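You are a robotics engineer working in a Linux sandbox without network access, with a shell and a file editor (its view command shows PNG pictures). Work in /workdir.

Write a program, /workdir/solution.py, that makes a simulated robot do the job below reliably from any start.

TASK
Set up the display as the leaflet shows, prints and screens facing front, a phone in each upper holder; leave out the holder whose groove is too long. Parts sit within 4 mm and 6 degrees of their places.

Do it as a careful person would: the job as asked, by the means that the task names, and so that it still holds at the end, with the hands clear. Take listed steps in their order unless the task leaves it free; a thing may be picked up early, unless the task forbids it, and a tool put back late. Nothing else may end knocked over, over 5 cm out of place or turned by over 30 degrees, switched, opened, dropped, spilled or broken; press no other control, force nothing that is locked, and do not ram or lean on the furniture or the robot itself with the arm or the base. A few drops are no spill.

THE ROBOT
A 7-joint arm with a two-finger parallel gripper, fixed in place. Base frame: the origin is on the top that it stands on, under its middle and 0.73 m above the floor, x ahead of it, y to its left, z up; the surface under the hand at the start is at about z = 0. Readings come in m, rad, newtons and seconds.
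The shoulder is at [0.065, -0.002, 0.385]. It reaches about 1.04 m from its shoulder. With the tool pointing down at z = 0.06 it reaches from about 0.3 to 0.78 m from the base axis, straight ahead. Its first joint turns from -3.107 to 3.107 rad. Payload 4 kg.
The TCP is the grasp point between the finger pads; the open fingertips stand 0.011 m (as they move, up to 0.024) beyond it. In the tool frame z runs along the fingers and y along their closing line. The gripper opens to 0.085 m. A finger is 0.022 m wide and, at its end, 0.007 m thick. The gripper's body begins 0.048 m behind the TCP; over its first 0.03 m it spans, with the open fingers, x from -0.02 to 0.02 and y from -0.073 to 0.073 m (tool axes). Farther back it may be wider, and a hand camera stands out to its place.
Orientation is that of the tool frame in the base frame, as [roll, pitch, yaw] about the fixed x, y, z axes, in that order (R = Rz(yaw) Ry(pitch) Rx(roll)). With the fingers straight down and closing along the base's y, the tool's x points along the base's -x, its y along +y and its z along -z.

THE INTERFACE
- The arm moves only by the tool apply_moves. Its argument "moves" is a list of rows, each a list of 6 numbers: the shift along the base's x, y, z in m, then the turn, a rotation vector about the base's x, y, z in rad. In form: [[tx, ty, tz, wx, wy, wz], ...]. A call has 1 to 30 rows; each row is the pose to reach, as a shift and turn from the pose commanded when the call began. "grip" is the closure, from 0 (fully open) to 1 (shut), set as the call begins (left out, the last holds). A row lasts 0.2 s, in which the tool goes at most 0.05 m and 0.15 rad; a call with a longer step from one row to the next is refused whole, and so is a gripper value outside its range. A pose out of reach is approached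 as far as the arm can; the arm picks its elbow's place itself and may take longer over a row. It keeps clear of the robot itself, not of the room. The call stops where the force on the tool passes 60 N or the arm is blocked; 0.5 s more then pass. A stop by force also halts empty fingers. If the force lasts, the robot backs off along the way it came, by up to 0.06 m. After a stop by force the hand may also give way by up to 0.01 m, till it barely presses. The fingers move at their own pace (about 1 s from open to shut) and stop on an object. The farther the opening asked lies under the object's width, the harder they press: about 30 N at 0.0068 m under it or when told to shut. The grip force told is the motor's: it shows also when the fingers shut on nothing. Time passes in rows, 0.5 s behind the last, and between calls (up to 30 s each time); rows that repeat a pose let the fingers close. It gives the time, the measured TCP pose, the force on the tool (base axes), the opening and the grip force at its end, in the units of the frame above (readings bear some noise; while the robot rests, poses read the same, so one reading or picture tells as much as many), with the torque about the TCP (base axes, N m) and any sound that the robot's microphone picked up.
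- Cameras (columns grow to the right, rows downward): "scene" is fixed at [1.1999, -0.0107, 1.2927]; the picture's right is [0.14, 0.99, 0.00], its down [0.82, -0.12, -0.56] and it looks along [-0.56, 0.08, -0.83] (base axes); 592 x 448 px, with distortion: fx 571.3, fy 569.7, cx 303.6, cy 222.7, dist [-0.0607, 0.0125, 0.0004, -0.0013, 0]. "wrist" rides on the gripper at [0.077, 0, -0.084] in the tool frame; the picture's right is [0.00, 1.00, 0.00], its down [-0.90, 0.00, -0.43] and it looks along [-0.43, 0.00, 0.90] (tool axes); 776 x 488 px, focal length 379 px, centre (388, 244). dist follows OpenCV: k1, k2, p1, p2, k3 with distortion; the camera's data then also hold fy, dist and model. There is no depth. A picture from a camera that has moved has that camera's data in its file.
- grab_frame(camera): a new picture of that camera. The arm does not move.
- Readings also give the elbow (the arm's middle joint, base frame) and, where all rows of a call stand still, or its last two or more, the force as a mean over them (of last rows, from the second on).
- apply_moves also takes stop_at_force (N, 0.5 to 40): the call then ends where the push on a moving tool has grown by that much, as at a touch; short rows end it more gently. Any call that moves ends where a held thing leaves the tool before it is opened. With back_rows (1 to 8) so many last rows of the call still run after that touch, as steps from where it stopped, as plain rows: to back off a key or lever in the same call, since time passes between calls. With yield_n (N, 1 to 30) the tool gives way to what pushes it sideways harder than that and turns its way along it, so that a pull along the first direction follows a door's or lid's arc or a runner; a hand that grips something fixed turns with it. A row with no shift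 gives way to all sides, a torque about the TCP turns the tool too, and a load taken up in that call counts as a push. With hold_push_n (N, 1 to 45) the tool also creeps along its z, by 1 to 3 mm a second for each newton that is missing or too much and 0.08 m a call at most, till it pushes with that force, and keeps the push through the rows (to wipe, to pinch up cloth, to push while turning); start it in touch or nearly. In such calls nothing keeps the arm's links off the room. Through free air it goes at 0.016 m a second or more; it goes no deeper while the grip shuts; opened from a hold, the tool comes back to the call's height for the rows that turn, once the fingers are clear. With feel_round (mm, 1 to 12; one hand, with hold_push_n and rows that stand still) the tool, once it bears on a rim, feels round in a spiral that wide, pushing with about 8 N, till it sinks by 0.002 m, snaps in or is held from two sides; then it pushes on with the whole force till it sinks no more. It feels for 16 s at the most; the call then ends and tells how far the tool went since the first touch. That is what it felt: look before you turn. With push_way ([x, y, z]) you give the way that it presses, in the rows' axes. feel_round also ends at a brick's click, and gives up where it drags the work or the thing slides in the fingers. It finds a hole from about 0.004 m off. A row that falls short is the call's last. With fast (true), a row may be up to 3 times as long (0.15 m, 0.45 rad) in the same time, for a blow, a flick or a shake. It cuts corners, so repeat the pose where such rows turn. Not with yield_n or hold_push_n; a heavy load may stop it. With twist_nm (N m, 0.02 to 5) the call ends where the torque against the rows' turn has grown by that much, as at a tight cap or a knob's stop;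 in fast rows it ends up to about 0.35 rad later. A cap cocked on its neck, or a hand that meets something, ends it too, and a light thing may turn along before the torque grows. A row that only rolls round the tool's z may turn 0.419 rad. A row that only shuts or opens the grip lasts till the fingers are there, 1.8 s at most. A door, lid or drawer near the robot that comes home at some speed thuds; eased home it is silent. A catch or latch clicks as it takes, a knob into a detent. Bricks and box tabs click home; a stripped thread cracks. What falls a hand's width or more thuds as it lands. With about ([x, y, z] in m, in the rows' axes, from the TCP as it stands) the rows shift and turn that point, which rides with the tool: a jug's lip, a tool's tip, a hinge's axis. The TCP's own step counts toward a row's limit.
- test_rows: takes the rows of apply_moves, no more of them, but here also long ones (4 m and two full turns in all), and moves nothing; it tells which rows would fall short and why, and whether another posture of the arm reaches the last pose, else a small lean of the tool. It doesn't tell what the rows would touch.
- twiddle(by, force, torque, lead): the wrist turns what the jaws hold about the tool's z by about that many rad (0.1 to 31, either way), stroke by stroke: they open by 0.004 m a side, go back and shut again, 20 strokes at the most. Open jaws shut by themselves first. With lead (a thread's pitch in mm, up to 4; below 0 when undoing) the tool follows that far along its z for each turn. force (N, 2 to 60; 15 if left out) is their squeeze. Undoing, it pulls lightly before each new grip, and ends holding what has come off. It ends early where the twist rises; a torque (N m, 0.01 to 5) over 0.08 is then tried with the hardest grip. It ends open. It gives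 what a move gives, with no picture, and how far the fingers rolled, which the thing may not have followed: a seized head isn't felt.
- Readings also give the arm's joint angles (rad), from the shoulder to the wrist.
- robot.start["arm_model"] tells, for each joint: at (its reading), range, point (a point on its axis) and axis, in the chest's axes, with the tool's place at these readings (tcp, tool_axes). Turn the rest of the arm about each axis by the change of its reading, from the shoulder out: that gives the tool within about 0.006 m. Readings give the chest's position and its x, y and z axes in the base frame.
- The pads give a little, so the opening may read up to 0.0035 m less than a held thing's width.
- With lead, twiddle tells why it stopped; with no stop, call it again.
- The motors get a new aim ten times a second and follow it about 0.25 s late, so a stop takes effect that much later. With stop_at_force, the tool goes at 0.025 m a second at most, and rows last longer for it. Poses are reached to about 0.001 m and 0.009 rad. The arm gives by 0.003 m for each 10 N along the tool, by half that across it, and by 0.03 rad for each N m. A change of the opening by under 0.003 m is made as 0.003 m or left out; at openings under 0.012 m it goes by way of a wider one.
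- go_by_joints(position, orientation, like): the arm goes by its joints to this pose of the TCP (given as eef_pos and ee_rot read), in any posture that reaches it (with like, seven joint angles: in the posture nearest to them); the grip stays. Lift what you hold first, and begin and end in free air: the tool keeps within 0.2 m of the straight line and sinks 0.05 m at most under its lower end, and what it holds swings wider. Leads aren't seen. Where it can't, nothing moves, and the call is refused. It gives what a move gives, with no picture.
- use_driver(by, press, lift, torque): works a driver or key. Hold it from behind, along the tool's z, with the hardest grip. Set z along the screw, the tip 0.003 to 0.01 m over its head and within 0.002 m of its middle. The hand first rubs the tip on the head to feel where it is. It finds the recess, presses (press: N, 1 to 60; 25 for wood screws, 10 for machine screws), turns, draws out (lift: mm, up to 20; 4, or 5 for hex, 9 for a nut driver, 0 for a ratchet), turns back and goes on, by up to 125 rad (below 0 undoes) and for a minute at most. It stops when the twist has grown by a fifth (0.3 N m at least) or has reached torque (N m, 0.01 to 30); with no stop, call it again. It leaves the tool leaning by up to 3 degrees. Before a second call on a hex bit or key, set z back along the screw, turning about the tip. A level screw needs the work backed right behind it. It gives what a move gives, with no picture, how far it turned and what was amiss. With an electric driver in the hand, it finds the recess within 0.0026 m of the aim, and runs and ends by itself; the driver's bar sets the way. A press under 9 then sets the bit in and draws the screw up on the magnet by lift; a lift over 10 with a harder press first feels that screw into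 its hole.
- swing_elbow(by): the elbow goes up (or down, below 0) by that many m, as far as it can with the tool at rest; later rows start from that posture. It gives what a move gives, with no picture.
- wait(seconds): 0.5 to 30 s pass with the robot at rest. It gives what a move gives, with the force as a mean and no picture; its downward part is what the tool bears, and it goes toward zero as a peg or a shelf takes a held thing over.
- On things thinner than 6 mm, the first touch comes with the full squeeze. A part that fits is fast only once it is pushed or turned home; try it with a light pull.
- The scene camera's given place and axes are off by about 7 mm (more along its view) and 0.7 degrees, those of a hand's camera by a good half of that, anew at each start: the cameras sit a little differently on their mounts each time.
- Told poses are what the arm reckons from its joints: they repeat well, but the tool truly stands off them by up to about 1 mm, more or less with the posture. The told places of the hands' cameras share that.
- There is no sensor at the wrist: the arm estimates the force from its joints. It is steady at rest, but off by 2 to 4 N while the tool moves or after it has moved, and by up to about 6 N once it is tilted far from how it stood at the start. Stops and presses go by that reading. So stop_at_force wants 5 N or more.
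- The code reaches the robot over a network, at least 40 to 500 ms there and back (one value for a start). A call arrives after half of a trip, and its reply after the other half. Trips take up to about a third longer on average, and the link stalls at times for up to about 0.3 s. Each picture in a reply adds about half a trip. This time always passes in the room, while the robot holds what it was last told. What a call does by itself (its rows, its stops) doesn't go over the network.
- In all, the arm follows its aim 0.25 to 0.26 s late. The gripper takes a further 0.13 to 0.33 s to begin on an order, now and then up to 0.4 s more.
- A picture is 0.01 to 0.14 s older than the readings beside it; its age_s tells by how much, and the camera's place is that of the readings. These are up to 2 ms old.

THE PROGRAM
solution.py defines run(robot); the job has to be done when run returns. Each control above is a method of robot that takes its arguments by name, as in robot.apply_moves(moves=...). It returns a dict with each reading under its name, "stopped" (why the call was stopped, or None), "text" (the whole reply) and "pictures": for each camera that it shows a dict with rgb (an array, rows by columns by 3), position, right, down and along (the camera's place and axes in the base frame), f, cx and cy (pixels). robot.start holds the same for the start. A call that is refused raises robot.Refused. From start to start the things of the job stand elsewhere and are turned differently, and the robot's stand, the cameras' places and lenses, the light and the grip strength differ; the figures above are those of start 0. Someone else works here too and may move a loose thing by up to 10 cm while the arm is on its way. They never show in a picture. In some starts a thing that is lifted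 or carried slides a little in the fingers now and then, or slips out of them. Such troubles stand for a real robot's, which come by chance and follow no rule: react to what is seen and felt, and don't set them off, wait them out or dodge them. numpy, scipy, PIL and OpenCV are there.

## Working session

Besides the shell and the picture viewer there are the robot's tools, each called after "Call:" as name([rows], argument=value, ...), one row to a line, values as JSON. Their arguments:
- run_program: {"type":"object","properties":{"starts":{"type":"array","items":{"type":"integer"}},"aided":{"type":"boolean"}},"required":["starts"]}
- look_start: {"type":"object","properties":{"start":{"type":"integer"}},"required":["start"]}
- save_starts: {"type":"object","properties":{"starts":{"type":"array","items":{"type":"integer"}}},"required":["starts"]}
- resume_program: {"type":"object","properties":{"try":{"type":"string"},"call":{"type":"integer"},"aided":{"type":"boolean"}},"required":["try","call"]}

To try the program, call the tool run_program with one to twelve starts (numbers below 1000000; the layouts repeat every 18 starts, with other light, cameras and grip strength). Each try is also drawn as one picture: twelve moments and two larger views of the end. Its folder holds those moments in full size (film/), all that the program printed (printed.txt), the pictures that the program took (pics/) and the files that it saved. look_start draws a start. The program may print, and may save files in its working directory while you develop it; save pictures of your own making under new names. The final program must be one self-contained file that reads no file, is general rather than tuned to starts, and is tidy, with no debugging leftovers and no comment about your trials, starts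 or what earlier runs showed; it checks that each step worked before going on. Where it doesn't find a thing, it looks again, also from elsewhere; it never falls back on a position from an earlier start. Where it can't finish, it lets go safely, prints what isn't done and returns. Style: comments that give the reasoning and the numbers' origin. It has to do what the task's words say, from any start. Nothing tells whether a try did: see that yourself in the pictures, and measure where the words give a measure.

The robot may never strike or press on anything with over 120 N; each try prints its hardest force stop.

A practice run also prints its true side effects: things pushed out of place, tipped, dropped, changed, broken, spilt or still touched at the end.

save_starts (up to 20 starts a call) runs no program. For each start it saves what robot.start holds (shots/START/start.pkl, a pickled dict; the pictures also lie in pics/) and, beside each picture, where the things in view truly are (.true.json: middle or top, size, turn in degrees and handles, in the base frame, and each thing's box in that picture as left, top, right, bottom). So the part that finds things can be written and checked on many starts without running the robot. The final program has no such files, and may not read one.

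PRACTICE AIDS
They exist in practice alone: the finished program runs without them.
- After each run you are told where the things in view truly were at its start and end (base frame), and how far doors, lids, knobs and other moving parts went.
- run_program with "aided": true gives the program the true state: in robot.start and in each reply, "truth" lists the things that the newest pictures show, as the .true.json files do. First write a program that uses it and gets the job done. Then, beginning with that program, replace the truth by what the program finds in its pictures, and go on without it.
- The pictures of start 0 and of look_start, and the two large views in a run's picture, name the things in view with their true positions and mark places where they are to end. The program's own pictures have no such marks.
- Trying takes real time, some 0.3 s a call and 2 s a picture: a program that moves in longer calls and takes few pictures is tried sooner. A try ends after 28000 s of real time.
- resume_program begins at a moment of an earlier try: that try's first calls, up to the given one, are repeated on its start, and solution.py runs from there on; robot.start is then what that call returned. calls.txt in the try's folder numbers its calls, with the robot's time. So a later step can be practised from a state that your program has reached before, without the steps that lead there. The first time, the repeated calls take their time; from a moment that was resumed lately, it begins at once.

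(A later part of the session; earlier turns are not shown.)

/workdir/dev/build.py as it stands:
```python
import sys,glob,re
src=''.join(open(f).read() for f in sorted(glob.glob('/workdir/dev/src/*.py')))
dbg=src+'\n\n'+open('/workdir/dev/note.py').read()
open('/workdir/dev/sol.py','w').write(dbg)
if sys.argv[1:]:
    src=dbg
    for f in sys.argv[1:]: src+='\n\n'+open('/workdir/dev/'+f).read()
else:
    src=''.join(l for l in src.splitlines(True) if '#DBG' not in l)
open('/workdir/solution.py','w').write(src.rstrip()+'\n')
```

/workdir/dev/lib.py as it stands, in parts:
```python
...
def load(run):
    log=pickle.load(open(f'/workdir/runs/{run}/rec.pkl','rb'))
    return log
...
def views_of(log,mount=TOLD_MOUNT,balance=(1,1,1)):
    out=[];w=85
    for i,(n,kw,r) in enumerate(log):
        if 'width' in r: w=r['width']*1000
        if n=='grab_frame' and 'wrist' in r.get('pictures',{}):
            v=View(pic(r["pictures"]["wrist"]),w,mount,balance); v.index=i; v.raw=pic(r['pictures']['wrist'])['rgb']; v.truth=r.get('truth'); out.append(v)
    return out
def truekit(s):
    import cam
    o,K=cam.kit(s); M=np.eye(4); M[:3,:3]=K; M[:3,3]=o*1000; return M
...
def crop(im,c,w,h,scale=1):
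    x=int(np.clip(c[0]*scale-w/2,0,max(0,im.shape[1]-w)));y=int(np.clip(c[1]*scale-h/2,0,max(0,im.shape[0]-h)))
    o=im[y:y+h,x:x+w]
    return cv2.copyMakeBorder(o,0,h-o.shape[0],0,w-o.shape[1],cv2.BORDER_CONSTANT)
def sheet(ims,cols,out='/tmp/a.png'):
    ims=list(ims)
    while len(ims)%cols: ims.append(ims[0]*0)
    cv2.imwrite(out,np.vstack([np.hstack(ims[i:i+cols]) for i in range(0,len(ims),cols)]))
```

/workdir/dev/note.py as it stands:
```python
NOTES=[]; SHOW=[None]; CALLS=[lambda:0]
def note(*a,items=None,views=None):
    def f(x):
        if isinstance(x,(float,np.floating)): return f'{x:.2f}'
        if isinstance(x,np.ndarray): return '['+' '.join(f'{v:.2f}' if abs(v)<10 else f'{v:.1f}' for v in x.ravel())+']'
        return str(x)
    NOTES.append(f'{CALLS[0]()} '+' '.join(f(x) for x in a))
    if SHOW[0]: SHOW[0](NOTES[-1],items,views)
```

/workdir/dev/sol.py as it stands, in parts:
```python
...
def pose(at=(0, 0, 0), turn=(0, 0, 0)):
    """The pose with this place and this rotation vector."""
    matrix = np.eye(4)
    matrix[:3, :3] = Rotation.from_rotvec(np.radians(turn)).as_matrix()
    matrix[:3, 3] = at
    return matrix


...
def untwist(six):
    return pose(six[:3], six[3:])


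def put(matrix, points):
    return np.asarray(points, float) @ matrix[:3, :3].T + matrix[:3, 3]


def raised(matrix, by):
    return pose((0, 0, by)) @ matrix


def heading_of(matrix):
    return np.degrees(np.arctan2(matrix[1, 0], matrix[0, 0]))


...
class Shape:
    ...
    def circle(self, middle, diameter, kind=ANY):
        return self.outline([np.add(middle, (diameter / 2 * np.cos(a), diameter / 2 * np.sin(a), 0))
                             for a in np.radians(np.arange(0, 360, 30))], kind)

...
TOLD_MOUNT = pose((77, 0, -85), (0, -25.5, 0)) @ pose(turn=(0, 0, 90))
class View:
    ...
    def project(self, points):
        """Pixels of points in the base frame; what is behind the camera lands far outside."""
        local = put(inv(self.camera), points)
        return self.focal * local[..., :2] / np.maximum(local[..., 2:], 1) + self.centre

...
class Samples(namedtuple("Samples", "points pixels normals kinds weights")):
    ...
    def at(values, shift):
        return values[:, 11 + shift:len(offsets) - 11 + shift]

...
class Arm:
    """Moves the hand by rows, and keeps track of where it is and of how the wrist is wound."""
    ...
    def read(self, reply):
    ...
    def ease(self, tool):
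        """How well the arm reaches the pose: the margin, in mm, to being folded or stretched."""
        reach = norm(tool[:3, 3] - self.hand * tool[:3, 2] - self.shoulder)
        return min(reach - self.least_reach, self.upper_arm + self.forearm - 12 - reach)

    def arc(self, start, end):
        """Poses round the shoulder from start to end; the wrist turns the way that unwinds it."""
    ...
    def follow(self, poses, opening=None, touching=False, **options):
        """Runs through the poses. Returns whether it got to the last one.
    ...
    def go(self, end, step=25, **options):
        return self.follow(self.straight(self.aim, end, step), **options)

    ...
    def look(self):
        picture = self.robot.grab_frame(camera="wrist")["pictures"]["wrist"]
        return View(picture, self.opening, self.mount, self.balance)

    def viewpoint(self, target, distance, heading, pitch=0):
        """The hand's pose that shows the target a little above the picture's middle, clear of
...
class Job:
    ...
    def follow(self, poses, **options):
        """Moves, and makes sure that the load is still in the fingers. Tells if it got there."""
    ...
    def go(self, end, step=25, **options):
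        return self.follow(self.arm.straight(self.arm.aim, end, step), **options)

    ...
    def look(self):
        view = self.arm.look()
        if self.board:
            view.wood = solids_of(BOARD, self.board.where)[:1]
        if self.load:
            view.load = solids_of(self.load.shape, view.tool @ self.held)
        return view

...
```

Call:
resume_program(try="016_start3", call=78, aided=true)

```text
start 3: the program ran to its end; ended at 227 s after 22 calls; force stops 0; side effects: fair shelf is still touched; picture: runs/017_start3/film.png
truly, at the start (base frame, m): display riser middle [0.383, -0.013, 0.057], turned 135.0 degrees; display riser middle [0.342, 0.028, 0.057], turned 135.0 degrees; display shelf middle [0.564, -0.069, 0.029], turned 37.0 degrees; green sign middle [0.431, 0.074, 0.062], turned 135.0 degrees; dummy phone middle [0.023, 0.327, 0.085], turned 135.0 degrees; yellow phone holder middle [0.124, 0.385, 0.033], turned 45.0 degrees; yellow name tile middle [0.555, 0.141, 0.027], turned 135.0 degrees; dummy phone middle [-0.059, 0.408, 0.085], turned 135.0 degrees; purple phone holder middle [0.138, 0.527, 0.033], turned 45.0 degrees; purple name tile middle [0.502, 0.194, 0.027], turned 135.0 degrees; white phone holder middle [0.201, 0.463, 0.033], turned 45.0 degrees; white name tile middle [0.513, 0.098, 0.027], turned 135.0 degrees; red phone holder middle [-0.009, 0.495, 0.032], turned 139.0 degrees; red name tile middle [0.46, 0.151, 0.027], turned 135.0 degrees; display plinth middle [0.26, 0.224, 0.021], turned 135.0 degrees; display ware board middle [0.274, 0.238, 0.021], turned 135.0 degrees
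truly, at the end (base frame, m): display shelf middle [0.214, 0.179, 0.115], turned 135.0 degrees; green sign middle [0.431, 0.074, 0.062], turned 135.0 degrees; dummy phone middle [0.023, 0.327, 0.085], turned 135.0 degrees; yellow phone holder middle [0.124, 0.385, 0.033], turned 45.0 degrees; yellow name tile middle [0.555, 0.141, 0.027], turned 135.0 degrees; dummy phone middle [-0.059, 0.408, 0.085], turned 135.0 degrees; purple phone holder middle [0.138, 0.527, 0.033], turned 45.0 degrees; purple name tile middle [0.502, 0.194, 0.027], turned 135.0 degrees; white phone holder middle [0.201, 0.463, 0.033], turned 45.0 degrees; white name tile middle [0.513, 0.098, 0.027], turned 135.0 degrees; red phone holder middle [-0.009, 0.495, 0.032], turned 139.0 degrees; red name tile middle [0.46, 0.151, 0.027], turned 135.0 degrees; display plinth middle [0.259, 0.224, 0.021], turned 135.0 degrees; display ware board middle [0.274, 0.238, 0.021], turned 135.0 degrees; display leaflet middle [0.288, -0.248, 0.133], turned 143.0 degrees; long yellow phone holder middle [0.072, 0.588, 0.033], turned 45.0 degrees
start [ 0.07  0.07 -0.02  0.   -0.   -0.  ] [-0.6 -0.9 -0.2] [-0.02  0.27  0.01] [('riser', 62, 0), ('riser', 62, 0), ('shelf', 115, 1)]
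push 8 True [ 0.16  0.    0.06  0.   -0.   -0.  ] [-1.1 -0.7 -1.5] [ 0.02  0.27 -0.06] [('riser', 62, 0), ('riser', 62, 0), ('shelf', 115, 1)]
push 14 True [ 0.31  0.21  0.33 -0.13 -0.11 -0.  ] [-1.5 -0.3 -1. ] [-0.06 -0.14 -0.03] [('riser', 62, 0), ('riser', 62, 0), ('shelf', 115, 1)]
push 22 True [ 0.62  0.42  0.66  0.06 -0.34  0.  ] [-0.5 -0.2 -2.1] [-0.02 -0.06 -0.11] [('riser', 62, 0), ('riser', 62, 0), ('shelf', 115, 1)]
push 32 True [ 0.83  0.07  1.74 -0.24 -0.   -0.  ] [ 0.  -0.8  2.9] [0.05 0.14 0.4 ] [('riser', 62, 0), ('riser', 62, 0), ('shelf', 115, 1)]
up [-1.33 -0.   -2.23 -0.31 -0.12  0.39] [-0.4 -0.3 -2.1] [0.01 0.09 0.06] [('riser', 62, 1), ('riser', 62, 0), ('shelf', 119, 1)]
down [ 0.21  0.21  1.6  -0.17 -0.    0.28] [-2.1 -0.8 -1.2] [0.06 0.16 0.06] [('riser', 62, 0), ('riser', 62, 0), ('shelf', 115, 1)]
up [-0.92 -0.14 -2.34 -0.31 -0.17  0.39] [ 0.  -0.2 -3. ] [ 0.16 -0.03  0.  ] [('riser', 62, 1), ('riser', 62, 0), ('shelf', 119, 1)]
down [ 0.1   0.07  1.73 -0.11  0.11  0.06] [-1.3  0.8 -0.8] [-0.1  -0.03 -0.08] [('riser', 62, 0), ('riser', 62, 0), ('shelf', 115, 1)]
up [-0.34 -0.57 -2.91 -0.22 -0.    0.06] [ 1.6  0.9 -1.9] [-0.15  0.24 -0.06] [('riser', 62, 0), ('riser', 62, 0), ('shelf', 120, 1)]
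down [ 0.1   0.07  1.73 -0.11  0.11  0.06] [-0.6  0.9  0.4] [-0.21  0.42 -0.07] [('riser', 62, 0), ('riser', 62, 0), ('shelf', 115, 1)]
```

```bash
cd /workdir/dev; cat > exp3.py <<'E'
def _run(robot):
    arm=Arm(robot)
    z0=arm.at.copy(); K=pose(turn=(0,0,135))
    def rep(tag):
        r=robot.apply_moves(moves=[[0]*6]*2); arm.read(r)
        print(tag,K[:3,:3].T@(arm.at-z0)[:3,3],K[:3,:3].T@arm.force,[(t['name'][-5:],round(t['centre'][2]*1e3),t['tilt']) for t in r['truth'] if 'shelf' in t['name'] or 'riser' in t['name']])
    rep('start')
    for s in ((0,.7),(0,-.7),(.7,0),(-.7,0),(0,1.4),(0,-1.4),(1.4,0),(-1.4,0)):
        aim=pose(K[:3,:3]@(*s,0))@z0
        arm.follow([raised(aim,1)]*2,touching=True)
        arm.go(raised(aim,-8),1.5,touching=True,stop_at_force=8); rep(f'down {s}')
E
python3 build.py hook.py exp3.py
```

```text
(no output)
```

Call:
resume_program(try="016_start3", call=78, aided=true)

```text
start 3: the program ran to its end; ended at 229 s after 25 calls; force stops 0; side effects: fair shelf is still touched; picture: runs/018_start3/film.png
truly, at the start (base frame, m): display riser middle [0.383, -0.013, 0.057], turned 135.0 degrees; display riser middle [0.342, 0.028, 0.057], turned 135.0 degrees; display shelf middle [0.564, -0.069, 0.029], turned 37.0 degrees; green sign middle [0.431, 0.074, 0.062], turned 135.0 degrees; dummy phone middle [0.023, 0.327, 0.085], turned 135.0 degrees; yellow phone holder middle [0.124, 0.385, 0.033], turned 45.0 degrees; yellow name tile middle [0.555, 0.141, 0.027], turned 135.0 degrees; dummy phone middle [-0.059, 0.408, 0.085], turned 135.0 degrees; purple phone holder middle [0.138, 0.527, 0.033], turned 45.0 degrees; purple name tile middle [0.502, 0.194, 0.027], turned 135.0 degrees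; white phone holder middle [0.201, 0.463, 0.033], turned 45.0 degrees; white name tile middle [0.513, 0.098, 0.027], turned 135.0 degrees; red phone holder middle [-0.009, 0.495, 0.032], turned 139.0 degrees; red name tile middle [0.46, 0.151, 0.027], turned 135.0 degrees; display plinth middle [0.26, 0.224, 0.021], turned 135.0 degrees; display ware board middle [0.274, 0.238, 0.021], turned 135.0 degrees
truly, at the end (base frame, m): display riser middle [0.31, 0.083, 0.062], turned 135.0 degrees; display shelf middle [0.215, 0.178, 0.115], turned 135.0 degrees; green sign middle [0.431, 0.074, 0.062], turned 135.0 degrees; dummy phone middle [0.023, 0.327, 0.085], turned 135.0 degrees; yellow phone holder middle [0.124, 0.385, 0.033], turned 45.0 degrees; yellow name tile middle [0.555, 0.141, 0.027], turned 135.0 degrees; dummy phone middle [-0.059, 0.408, 0.085], turned 135.0 degrees; purple phone holder middle [0.138, 0.527, 0.033], turned 45.0 degrees; purple name tile middle [0.502, 0.194, 0.027], turned 135.0 degrees; white phone holder middle [0.201, 0.463, 0.033], turned 45.0 degrees; white name tile middle [0.513, 0.098, 0.027], turned 135.0 degrees; red phone holder middle [-0.009, 0.495, 0.032], turned 139.0 degrees; red name tile middle [0.46, 0.151, 0.027], turned 135.0 degrees; display plinth middle [0.259, 0.224, 0.021], turned 135.0 degrees; display ware board middle [0.274, 0.238, 0.021], turned 135.0 degrees; display leaflet middle [0.288, -0.248, 0.133], turned 143.0 degrees
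start [ 0.07 -0.07  0.  ] [-0.21  1.06 -0.2 ] [('shelf', 115, 1)]
down (0, 0.7) [ 0.   0.  -0.1] [ 0.71  0.28 -1.8 ] [('shelf', 115, 1)]
down (0, -0.7) [ 0.   0.  -0.1] [ 1.34  1.2  -1.4 ] [('shelf', 115, 1)]
down (0.7, 0) [ 0.92 -0.21  0.  ] [ 1.98  1.13 -1.9 ] [('shelf', 115, 1)]
down (-0.7, 0) [-0.78 -0.07 -0.2 ] [-0.    0.57 -1.2 ] [('shelf', 115, 1)]
down (0, 1.4) [0.21 0.64 0.  ] [-0.57 -0.    0.2 ] [('shelf', 115, 1)]
down (0, -1.4) [-0.   -0.57  0.1 ] [ 0.71  1.27 -0.6 ] [('shelf', 115, 1)]
down (1.4, 0) [ 0.64 -0.07 -0.1 ] [-0.35  0.49 -1.3 ] [('shelf', 115, 1)]
down (-1.4, 0) [-1.34 -0.07  0.3 ] [ 0.07  0.64 -0.9 ] [('shelf', 115, 1)]
```

```bash
cd /workdir/dev; python3 - <<'E'
from lib import *
log=load('016_start3'); V={v.index:v for v in views_of(log)}
print(sorted(V))
K=pose((259.5,223.4,12),(0,0,134.9))
ims=[]
for i,pts in ((26,[(-197,80,85)]),(46,[(-255,80,85)]),(43,[(135,63.5,88)]),(62,[(-135,63.5,88)]),(82,[(-135,63.5,95),(135,63.5,95)]),(75,[(-135,63.5,95),(135,63.5,95)]),(100,[(-135,63.5,95),(135,63.5,95)]),(152,[(-135,63.5,95),(135,63.5,95)])):
    v=V[i]
    for p in pts:
        c=v.project(put(K,p)); 
        im=cv2.resize(v.raw[:,:,::-1],None,fx=4,fy=4,interpolation=cv2.INTER_CUBIC)
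        o=crop(im,c,390,330,4).copy(); cv2.putText(o,str(i),(3,14),0,.5,(0,255,255),1); ims.append(o)
sheet(ims,4)
E
```

```text
[4, 7, 10, 12, 15, 17, 19, 21, 24, 26, 34, 36, 43, 46, 53, 55, 62, 65, 73, 75, 82, 84, 91, 93, 100, 102, 111, 113, 122, 124, 132, 134, 141, 143, 152, 153, 155]
```

View /tmp/a.png

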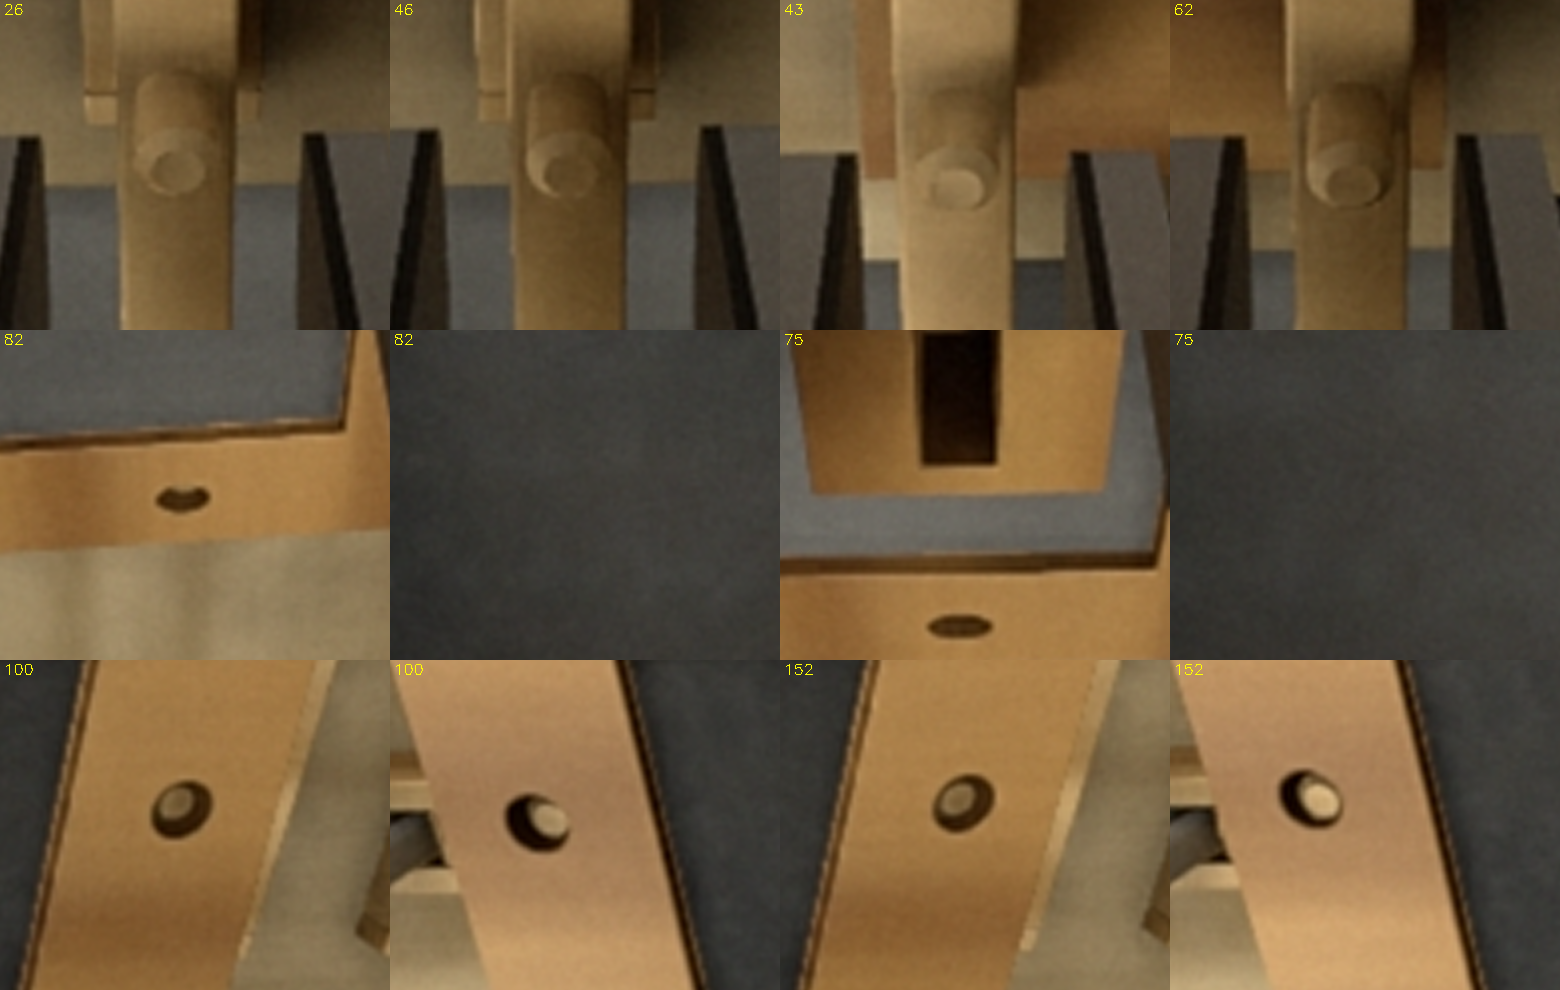

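```bash
cd /workdir/dev; cat > exp3.py <<'E'
def _run(robot):
    arm=Arm(robot)
    z0=arm.at.copy(); K=pose(turn=(0,0,135))
    def rep(tag):
        r=robot.apply_moves(moves=[[0]*6]*2); arm.read(r)
        print(tag,K[:3,:3].T@(arm.at-z0)[:3,3],K[:3,:3].T@arm.force,[(t['name'][-5:],round(t['centre'][2]*1e3),t['tilt']) for t in r['truth'] if 'shelf' in t['name'] or 'riser' in t['name']])
    arm.look()
    rep('start')
    for s in ((0,0),(0,-1),(0,1),(-1,0),(1,0)):
        aim=pose(K[:3,:3]@(*s,0))@z0
        arm.go(raised(aim,14),3,touching=True)
        arm.follow([raised(aim,11)]*2,touching=True)
        arm.go(raised(aim,-8),1.5,touching=True,stop_at_force=8); rep(f'down {s}')
    r=robot.apply_moves(moves=[[0]*6]*10,hold_push_n=12,feel_round=3,push_way=[0,0,-1]); print(r['text'][-300:]); arm.read(r); arm.aim=arm.at; rep('felt')
E
python3 build.py hook.py exp3.py
```

```text
(no output)
```

Call:
resume_program(try="016_start3", call=78, aided=true)

```text
start 3: the program ran to its end; ended at 251 s after 24 calls; force stops 0; side effects: fair shelf is still touched; picture: runs/019_start3/film.png
truly, at the start (base frame, m): display riser middle [0.383, -0.013, 0.057], turned 135.0 degrees; display riser middle [0.342, 0.028, 0.057], turned 135.0 degrees; display shelf middle [0.564, -0.069, 0.029], turned 37.0 degrees; green sign middle [0.431, 0.074, 0.062], turned 135.0 degrees; dummy phone middle [0.023, 0.327, 0.085], turned 135.0 degrees; yellow phone holder middle [0.124, 0.385, 0.033], turned 45.0 degrees; yellow name tile middle [0.555, 0.141, 0.027], turned 135.0 degrees; dummy phone middle [-0.059, 0.408, 0.085], turned 135.0 degrees; purple phone holder middle [0.138, 0.527, 0.033], turned 45.0 degrees; purple name tile middle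 [0.502, 0.194, 0.027], turned 135.0 degrees; white phone holder middle [0.201, 0.463, 0.033], turned 45.0 degrees; white name tile middle [0.513, 0.098, 0.027], turned 135.0 degrees; red phone holder middle [-0.009, 0.495, 0.032], turned 139.0 degrees; red name tile middle [0.46, 0.151, 0.027], turned 135.0 degrees; display plinth middle [0.26, 0.224, 0.021], turned 135.0 degrees; display ware board middle [0.274, 0.238, 0.021], turned 135.0 degrees
truly, at the end (base frame, m): display shelf middle [0.215, 0.18, 0.114], turned 135.0 degrees; green sign middle [0.431, 0.074, 0.062], turned 135.0 degrees; dummy phone middle [0.023, 0.327, 0.085], turned 135.0 degrees; yellow phone holder middle [0.124, 0.385, 0.033], turned 45.0 degrees; yellow name tile middle [0.555, 0.141, 0.027], turned 135.0 degrees; dummy phone middle [-0.059, 0.408, 0.085], turned 135.0 degrees; purple phone holder middle [0.138, 0.527, 0.033], turned 45.0 degrees; purple name tile middle [0.502, 0.194, 0.027], turned 135.0 degrees; white phone holder middle [0.201, 0.463, 0.033], turned 45.0 degrees; white name tile middle [0.513, 0.098, 0.027], turned 135.0 degrees; red phone holder middle [-0.009, 0.495, 0.032], turned 139.0 degrees; red name tile middle [0.46, 0.151, 0.027], turned 135.0 degrees; display plinth middle [0.259, 0.224, 0.021], turned 135.0 degrees; display ware board middle [0.274, 0.238, 0.021], turned 135.0 degrees; display leaflet middle [0.288, -0.248, 0.133], turned 143.0 degrees; long yellow phone holder middle [0.072, 0.588, 0.033], turned 45.0 degrees
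start [ 0.07 -0.07 -0.1 ] [-0.07  1.2  -0.2 ] [('shelf', 115, 1)]
down (0, 0) [-0.14 -0.71 -0.1 ] [0.99 1.7  0.1 ] [('shelf', 115, 1)]
down (0, -1) [ 0.28 -0.85  0.  ] [-0.07  2.47 -0.8 ] [('shelf', 115, 1)]
down (0, 1) [-0.21  1.2   0.5 ] [-0.92 -0.07 -1.  ] [('shelf', 115, 1)]
down (-1, 0) [-1.41  0.42 -0.2 ] [-0.99  0.71 -1.  ] [('shelf', 115, 1)]
down (1, 0) [1.7  0.28 2.9 ] [-0.64  1.77 -1.  ] [('shelf', 118, 2)]
34, 0.583, -0.363, 2.438, 1.019, 0.531, 0.134]
elbow: [0.2011, 0.1809, 0.737]
joints allow a turn about the tool's z of: [5.411, -3.316]
the tool went since the first touch: [0.0015, 0.0004, -0.004]
chest position: [0.0001, 0.0, 0.3849]
chest axes: [[1.0, 0.0, 0.0], [0.0, 1.0, 0.0], [0.0, 0.0, 1.0]]
felt [ 0.57 -1.27 -1.5 ] [ 1.41 -0.57  7.6 ] [('shelf', 114, 2)]
```

```bash
cd /workdir/dev; cat > exp3.py <<'E'
def _run(robot):
    arm=Arm(robot); K=pose((259.5,223.4,12),(0,0,134.9))
    arm.go(raised(arm.aim,330-arm.aim[2,3]),opening=85)
    for x,h,pitch in ((-135,180,-25),(135,0,-25),(135,-90,-35),(-135,-90,-35)):
        t=arm.viewpoint(put(K,(x,63.5,85)),260,134.9+h,pitch)
        print(t[:3,3],arm.ease(t))
        if arm.ease(t)<5 or t[2,3]<165: 
            t=raised(t,max(0,165-t[2,3]))
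        if arm.ease(t)<3: continue
        arm.follow(arm.arc(arm.aim,raised(t,330-t[2,3]))); arm.go(t); arm.look(); arm.go(raised(t,330-t[2,3]))
E
python3 build.py hook.py exp3.py
```

```text
(no output)
```

Call:
resume_program(try="016_start3", call=82, aided=true)

```text
start 3: the program ran to its end; ended at 244 s after 19 calls; force stops 0; side effects: fair shelf is still touched; picture: runs/020_start3/film.png
truly, at the start (base frame, m): display riser middle [0.383, -0.013, 0.057], turned 135.0 degrees; display riser middle [0.342, 0.028, 0.057], turned 135.0 degrees; display shelf middle [0.564, -0.069, 0.029], turned 37.0 degrees; green sign middle [0.431, 0.074, 0.062], turned 135.0 degrees; dummy phone middle [0.023, 0.327, 0.085], turned 135.0 degrees; yellow phone holder middle [0.124, 0.385, 0.033], turned 45.0 degrees; yellow name tile middle [0.555, 0.141, 0.027], turned 135.0 degrees; dummy phone middle [-0.059, 0.408, 0.085], turned 135.0 degrees; purple phone holder middle [0.138, 0.527, 0.033], turned 45.0 degrees; purple name tile middle [0.502, 0.194, 0.027], turned 135.0 degrees; white phone holder middle [0.201, 0.463, 0.033], turned 45.0 degrees; white name tile middle [0.513, 0.098, 0.027], turned 135.0 degrees; red phone holder middle [-0.009, 0.495, 0.032], turned 139.0 degrees; red name tile middle [0.46, 0.151, 0.027], turned 135.0 degrees; display plinth middle [0.26, 0.224, 0.021], turned 135.0 degrees; display ware board middle [0.274, 0.238, 0.021], turned 135.0 degrees
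truly, at the end (base frame, m): display riser middle [0.31, 0.084, 0.062], turned 135.0 degrees; display riser middle [0.119, 0.275, 0.062], turned 135.0 degrees; display shelf middle [0.214, 0.18, 0.114], turned 135.0 degrees; green sign middle [0.431, 0.074, 0.062], turned 135.0 degrees; dummy phone middle [0.023, 0.327, 0.085], turned 135.0 degrees; yellow phone holder middle [0.124, 0.385, 0.033], turned 45.0 degrees; yellow name tile middle [0.555, 0.141, 0.027], turned 135.0 degrees; dummy phone middle [-0.059, 0.408, 0.085], turned 135.0 degrees; purple phone holder middle [0.138, 0.527, 0.033], turned 45.0 degrees; purple name tile middle [0.502, 0.194, 0.027], turned 135.0 degrees; white phone holder middle [0.201, 0.463, 0.033], turned 45.0 degrees; white name tile middle [0.513, 0.098, 0.027], turned 135.0 degrees; red phone holder middle [-0.009, 0.495, 0.032], turned 139.0 degrees; display plinth middle [0.259, 0.224, 0.021], turned 135.0 degrees; display ware board middle [0.274, 0.238, 0.021], turned 135.0 degrees
[356.96  35.63 251.99] 172.73706747498738
[ 72.08 321.52 251.99] 207.82517992913995
[184.89 339.64 238.04] 183.07084380316405
[375.48 148.38 238.04] 194.62558333553704
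```

```bash
cd /workdir/dev; python3 - <<'E'
from lib import *
log=load('020_start3'); V=views_of(log)
K=pose((259.5,223.4,12),(0,0,134.9))
ims=[]
for v,x in zip(V,(-135,135,135,-135)):
    c=v.project(put(K,(x,63.5,85)))
    im=cv2.resize(v.raw[:,:,::-1],None,fx=3,fy=3,interpolation=cv2.INTER_CUBIC)
    ims.append(crop(im,c,780,500,3))
sheet(ims,2)
E
cat ../runs/016_start3/printed.txt; ls ../runs/016_start3/film
```

```text
GIVE UP sign it does not stay in its place
00_0s.png
01_26s.png
02_50s.png
03_72s.png
04_97s.png
05_121s.png
06_137s.png
07_168s.png
08_197s.png
09_231s.png
10_272s.png
11_319s.png
```

View /tmp/a.png

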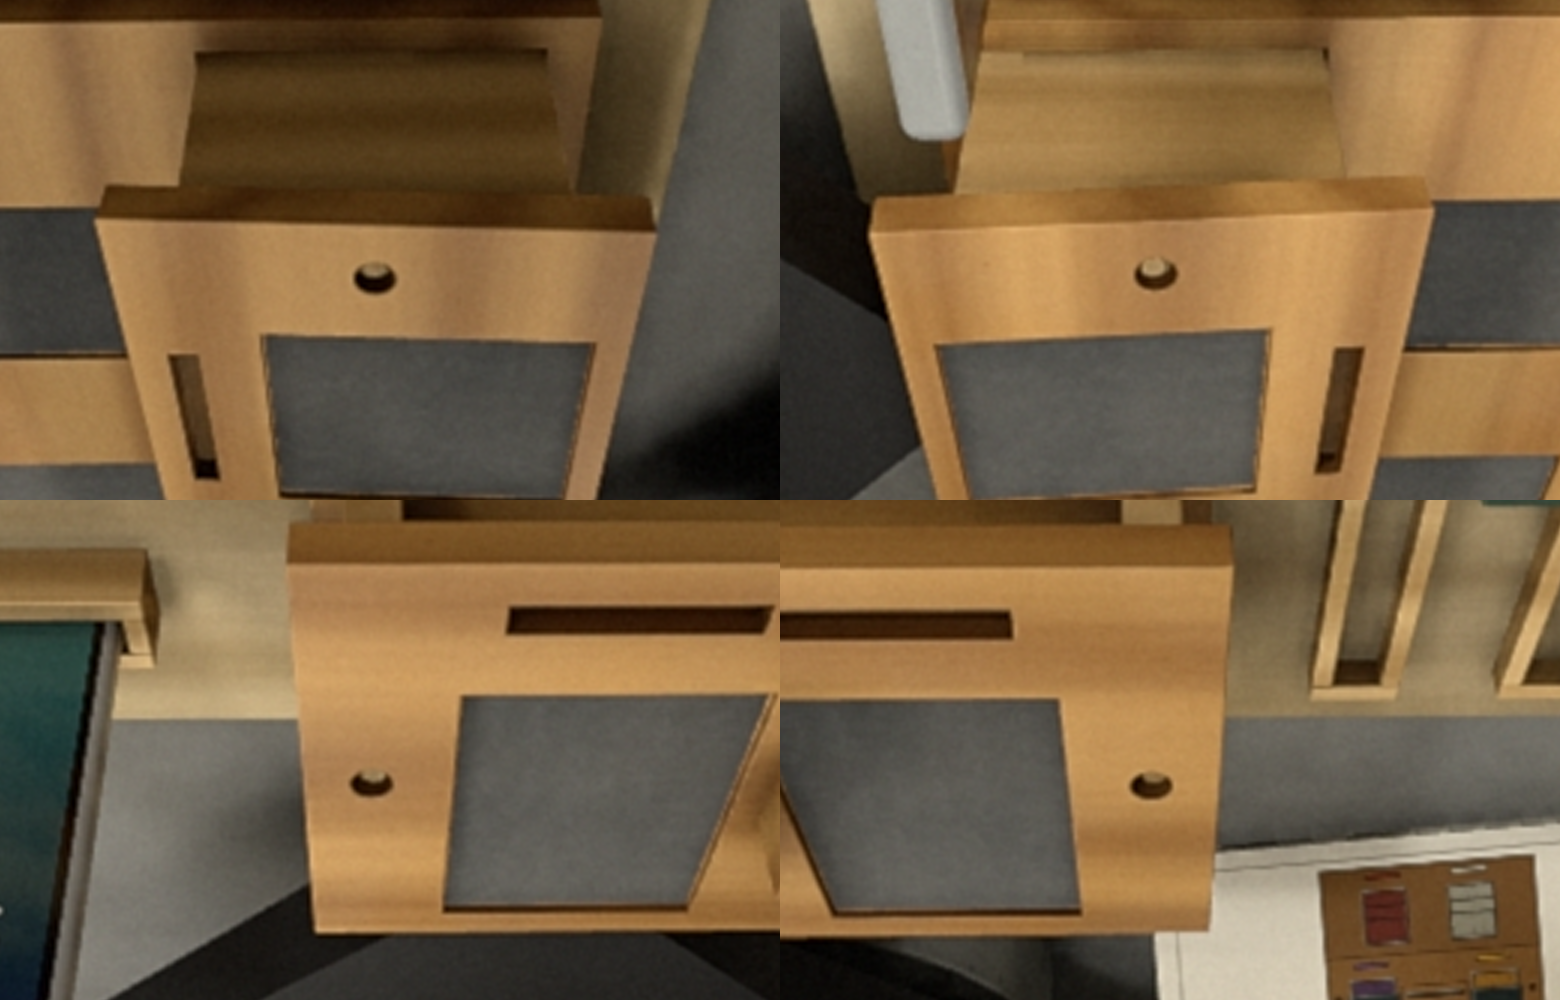

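```bash
cd /workdir/dev; python3 - <<'E'
from lib import *
log=load('020_start3'); V=views_of(log)
log2=load('016_start3'); W={v.index:v for v in views_of(log2)}
ims=[v.raw[:,:,::-1] for v in (V[0],V[1],W[10],W[155])]
sheet(ims,2)
E
```

```text
(no output)
```

View /tmp/a.png

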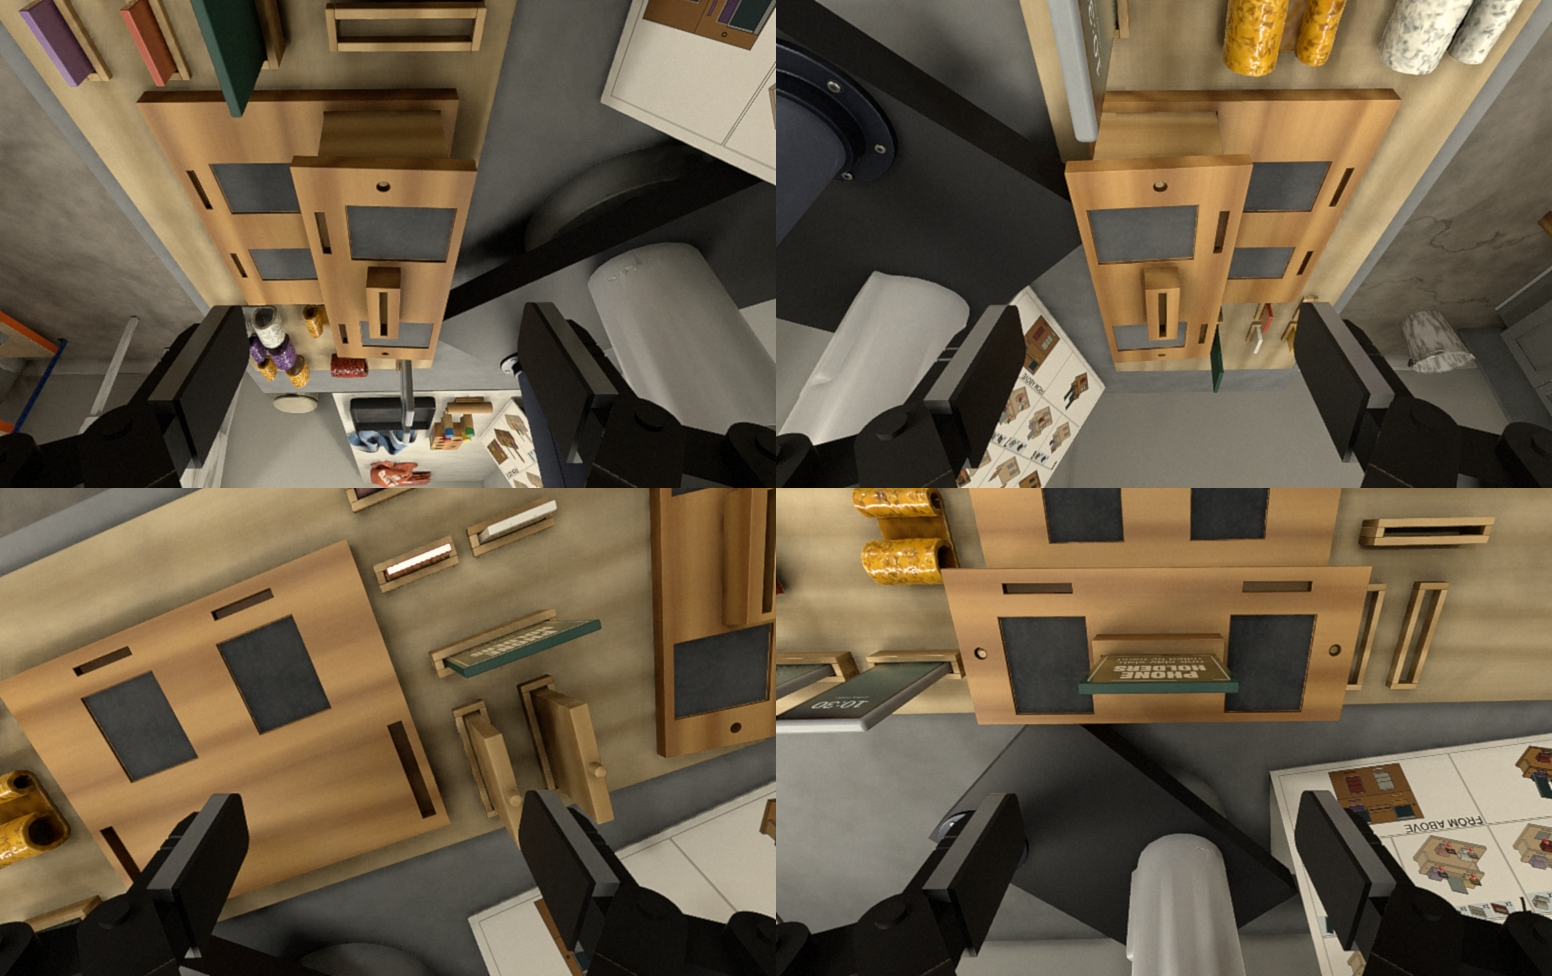

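```bash
cd /workdir/dev; cat cam.py | head -40; python3 - <<'E'
from lib import *
for s in range(18):
    K=truekit(s); 
    c=put(inv(K),[(150,150,100),(150,-150,100),(0,0,0),(65,0,0)])
    print(s,K[:3,3],round(heading_of(K),1),c[:,:2].round().tolist())
E
ls ../shots | head -50; ls ../shots/3 ../shots/3/*
```

```text
import numpy as np, cv2, pickle, json
def proj(pic,P):
    P=np.asarray(P,float); d=P-np.asarray(pic['position'])
    x=d@np.asarray(pic['right']);y=d@np.asarray(pic['down']);z=d@np.asarray(pic['along'])
    x=x/z;y=y/z
    if pic.get('dist') is not None:
        k1,k2,p1,p2,k3=pic['dist'];r=x*x+y*y;g=1+k1*r+k2*r*r+k3*r**3
        x,y=x*g+2*p1*x*y+p2*(r+2*x*x),y*g+p1*(r+2*y*y)+2*p2*x*y
    return np.stack([pic['f']*x+pic['cx'],pic.get('fy',pic['f'])*y+pic['cy']],-1)
def kit(s):
    t=json.load(open(f'/workdir/shots/{s%18}/pics/000_scene.true.json'))['things']
    g=[x for x in t if x['name']=='green sign'][0]; a=np.radians(g['yaw'])
    K=np.array([[np.cos(a),-np.sin(a),0],[np.sin(a),np.cos(a),0],[0,0,1]])
    c=np.array(g['centre'])-K@[-.2275,-.015,0]; r=K.T@-c
    r=np.array([np.round((r[0]-.025)/.05)*.05+.025,np.round((r[1]-.292)/.05)*.05+.292,0])
    return -K@r,K
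def warp(pic,o,ex,ey,W,H,res):
    u,v=np.meshgrid(np.arange(W)*res,np.arange(H)*res)
    q=proj(pic,o+u[...,None]*ex+v[...,None]*ey).astype(np.float32)
    return cv2.remap(pic['rgb'][:,:,::-1].copy(),q[...,0],q[...,1],cv2.INTER_CUBIC)
def pk(f): return list(pickle.load(open(f,'rb'))['pictures'].values())[0]
0 [330.22 224.15   0.  ] 135.0 [[75.0, 180.0], [-137.0, 392.0], [75.0, 392.0], [29.0, 346.0]]
1 [259.51 224.15   0.  ] 135.0 [[25.0, 130.0], [-187.0, 342.0], [25.0, 342.0], [-21.0, 296.0]]
2 [365.57 188.8    0.  ] 135.0 [[125.0, 180.0], [-87.0, 392.0], [125.0, 392.0], [79.0, 346.0]]
3 [259.51 224.15   0.  ] 135.0 [[25.0, 130.0], [-187.0, 342.0], [25.0, 342.0], [-21.0, 296.0]]
4 [292. -75.   0.] 90.0 [[225.0, 142.0], [-75.0, 142.0], [75.0, 292.0], [75.0, 227.0]]
5 [292. -25.   0.] 90.0 [[175.0, 142.0], [-125.0, 142.0], [25.0, 292.0], [25.0, 227.0]]
6 [330.22 224.15   0.  ] 135.0 [[75.0, 180.0], [-137.0, 392.0], [75.0, 392.0], [29.0, 346.0]]
7 [330.22 224.15   0.  ] 135.0 [[75.0, 180.0], [-137.0, 392.0], [75.0, 392.0], [29.0, 346.0]]
8 [330.22 224.15   0.  ] 135.0 [[75.0, 180.0], [-137.0, 392.0], [75.0, 392.0], [29.0, 346.0]]
9 [ 292. -125.    0.] 90.0 [[275.0, 142.0], [-25.0, 142.0], [125.0, 292.0], [125.0, 227.0]]
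10 [259.51 294.86   0.  ] 135.0 [[-25.0, 180.0], [-237.0, 392.0], [-25.0, 392.0], [-71.0, 346.0]]
11 [ 442. -125.    0.] 90.0 [[275.0, 292.0], [-25.0, 292.0], [125.0, 442.0], [125.0, 377.0]]
12 [294.86 188.8    0.  ] 135.0 [[75.0, 130.0], [-137.0, 342.0], [75.0, 342.0], [29.0, 296.0]]
13 [330.22 224.15   0.  ] 135.0 [[75.0, 180.0], [-137.0, 392.0], [75.0, 392.0], [29.0, 346.0]]
14 [259.51 224.15   0.  ] 135.0 [[25.0, 130.0], [-187.0, 342.0], [25.0, 342.0], [-21.0, 296.0]]
15 [292. -25.   0.] 90.0 [[175.0, 142.0], [-125.0, 142.0], [25.0, 292.0], [25.0, 227.0]]
16 [259.51 224.15   0.  ] 135.0 [[25.0, 130.0], [-187.0, 342.0], [25.0, 342.0], [-21.0, 296.0]]
17 [ 292. -125.    0.] 90.0 [[275.0, 142.0], [-25.0, 142.0], [125.0, 292.0], [125.0, 227.0]]
0
1
10
11
12
13
14
15
16
17
2
3
4
5
6
7
8
9
../shots/3/start.pkl

../shots/3:
pics
start.pkl

../shots/3/pics:
000_scene.json
000_scene.png
000_scene.true.json
000_wrist.json
000_wrist.png
000_wrist.true.json
```

```bash
cd /workdir/dev; python3 - <<'E'
from lib import *
M=TOLD_MOUNT@untwist([0.54,2.83,2.44,0,.7,.62])
log=load('020_start3'); V=views_of(log,M)
log2=load('016_start3'); W={v.index:v for v in views_of(log2,M)}
ims=[]
for v in (V[0],V[1],W[43],W[62],W[4],W[155]):
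    im=np.clip((v.raw[:,:,::-1]/255.)**.55*255,0,255).astype(np.uint8).copy()
    for z,col in ((100,(0,255,0)),):
        for a in (150,160,170):
            P=np.array([(a,-a,z),(a,a,z),(-a,a,z)],float)
            pts=np.concatenate([np.linspace(P[0],P[1],40),np.linspace(P[1],P[2],40)])
            for p in v.project(pts):
                if abs(p).max()<2000: cv2.circle(im,tuple(np.round(p*16).astype(int)),12,col,-1,cv2.LINE_AA,4)
    ims.append(im)
sheet(ims,2)
E
```

```text
(no output)
```

View /tmp/a.png

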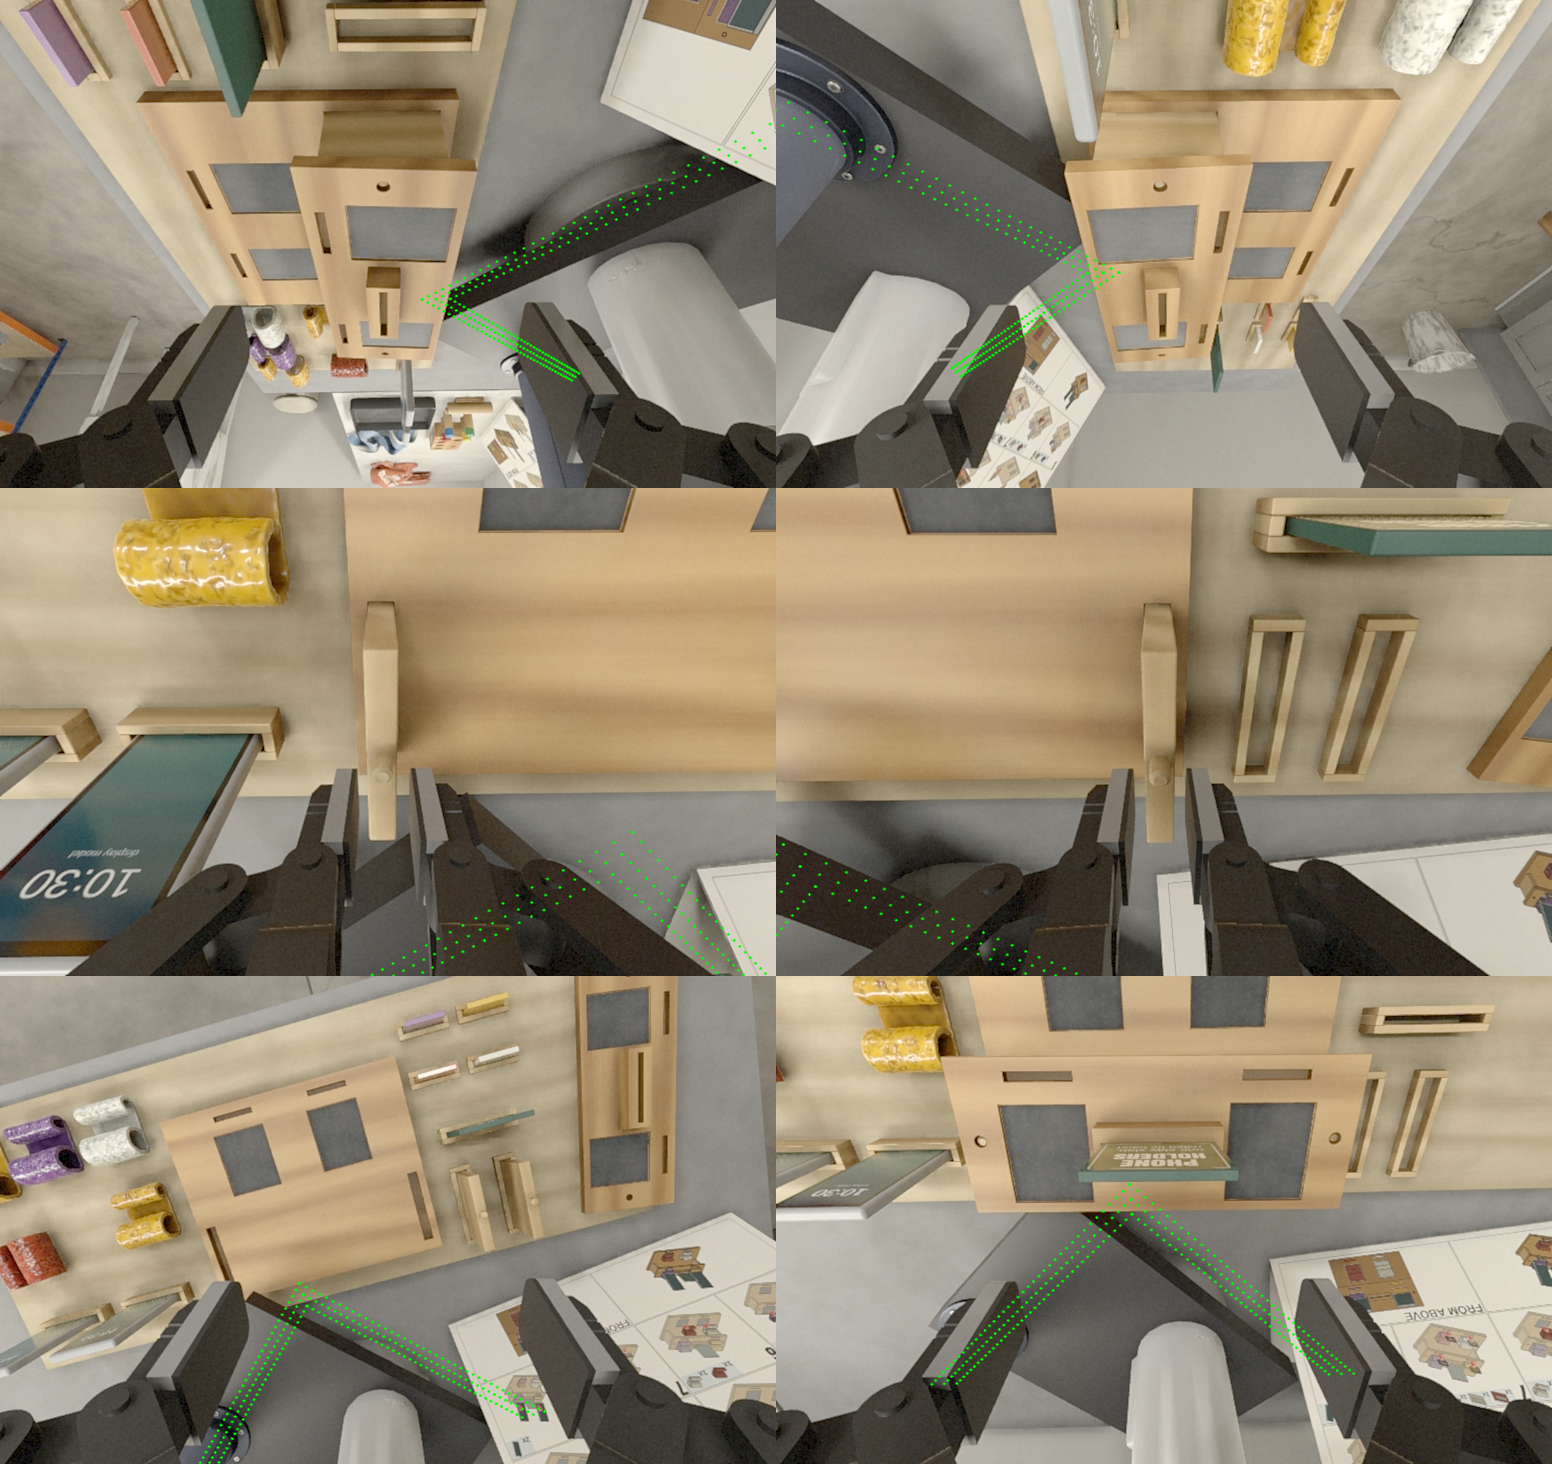

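```bash
cd /workdir/dev; python3 - <<'E'
from lib import *
M=TOLD_MOUNT@untwist([0.54,2.83,2.44,0,.7,.62])
log2=load('016_start3'); W={v.index:v for v in views_of(log2,M)}
ims=[]
for i in (4,7,10,12,15,17,19,21,34,36,43,53):
    v=W[i]; c=v.project(np.array((135,200,100.)))
    im=np.clip((v.raw[:,:,::-1]/255.)**.55*255,0,255).astype(np.uint8).copy()
    im=cv2.resize(im,None,fx=3,fy=3,interpolation=cv2.INTER_CUBIC)
    for z in (100,75):
        P=np.array([(135,-150,z),(135,200,z),(-150,200,z)],float)
        for p in v.project(np.concatenate([np.linspace(P[0],P[1],60),np.linspace(P[1],P[2],60)])):
            if abs(p).max()<2000: cv2.circle(im,tuple(np.round(((p+.5)*3-.5)*16).astype(int)),16,(0,255,0),-1,cv2.LINE_AA,4)
    o=crop(im,np.clip(c,0,(776,488)),390,330,3).copy(); cv2.putText(o,f'{i} {c.round()}',(3,14),0,.5,(0,255,255),1); ims.append(o)
sheet(ims,4)
E
```

```text
(no output)
```

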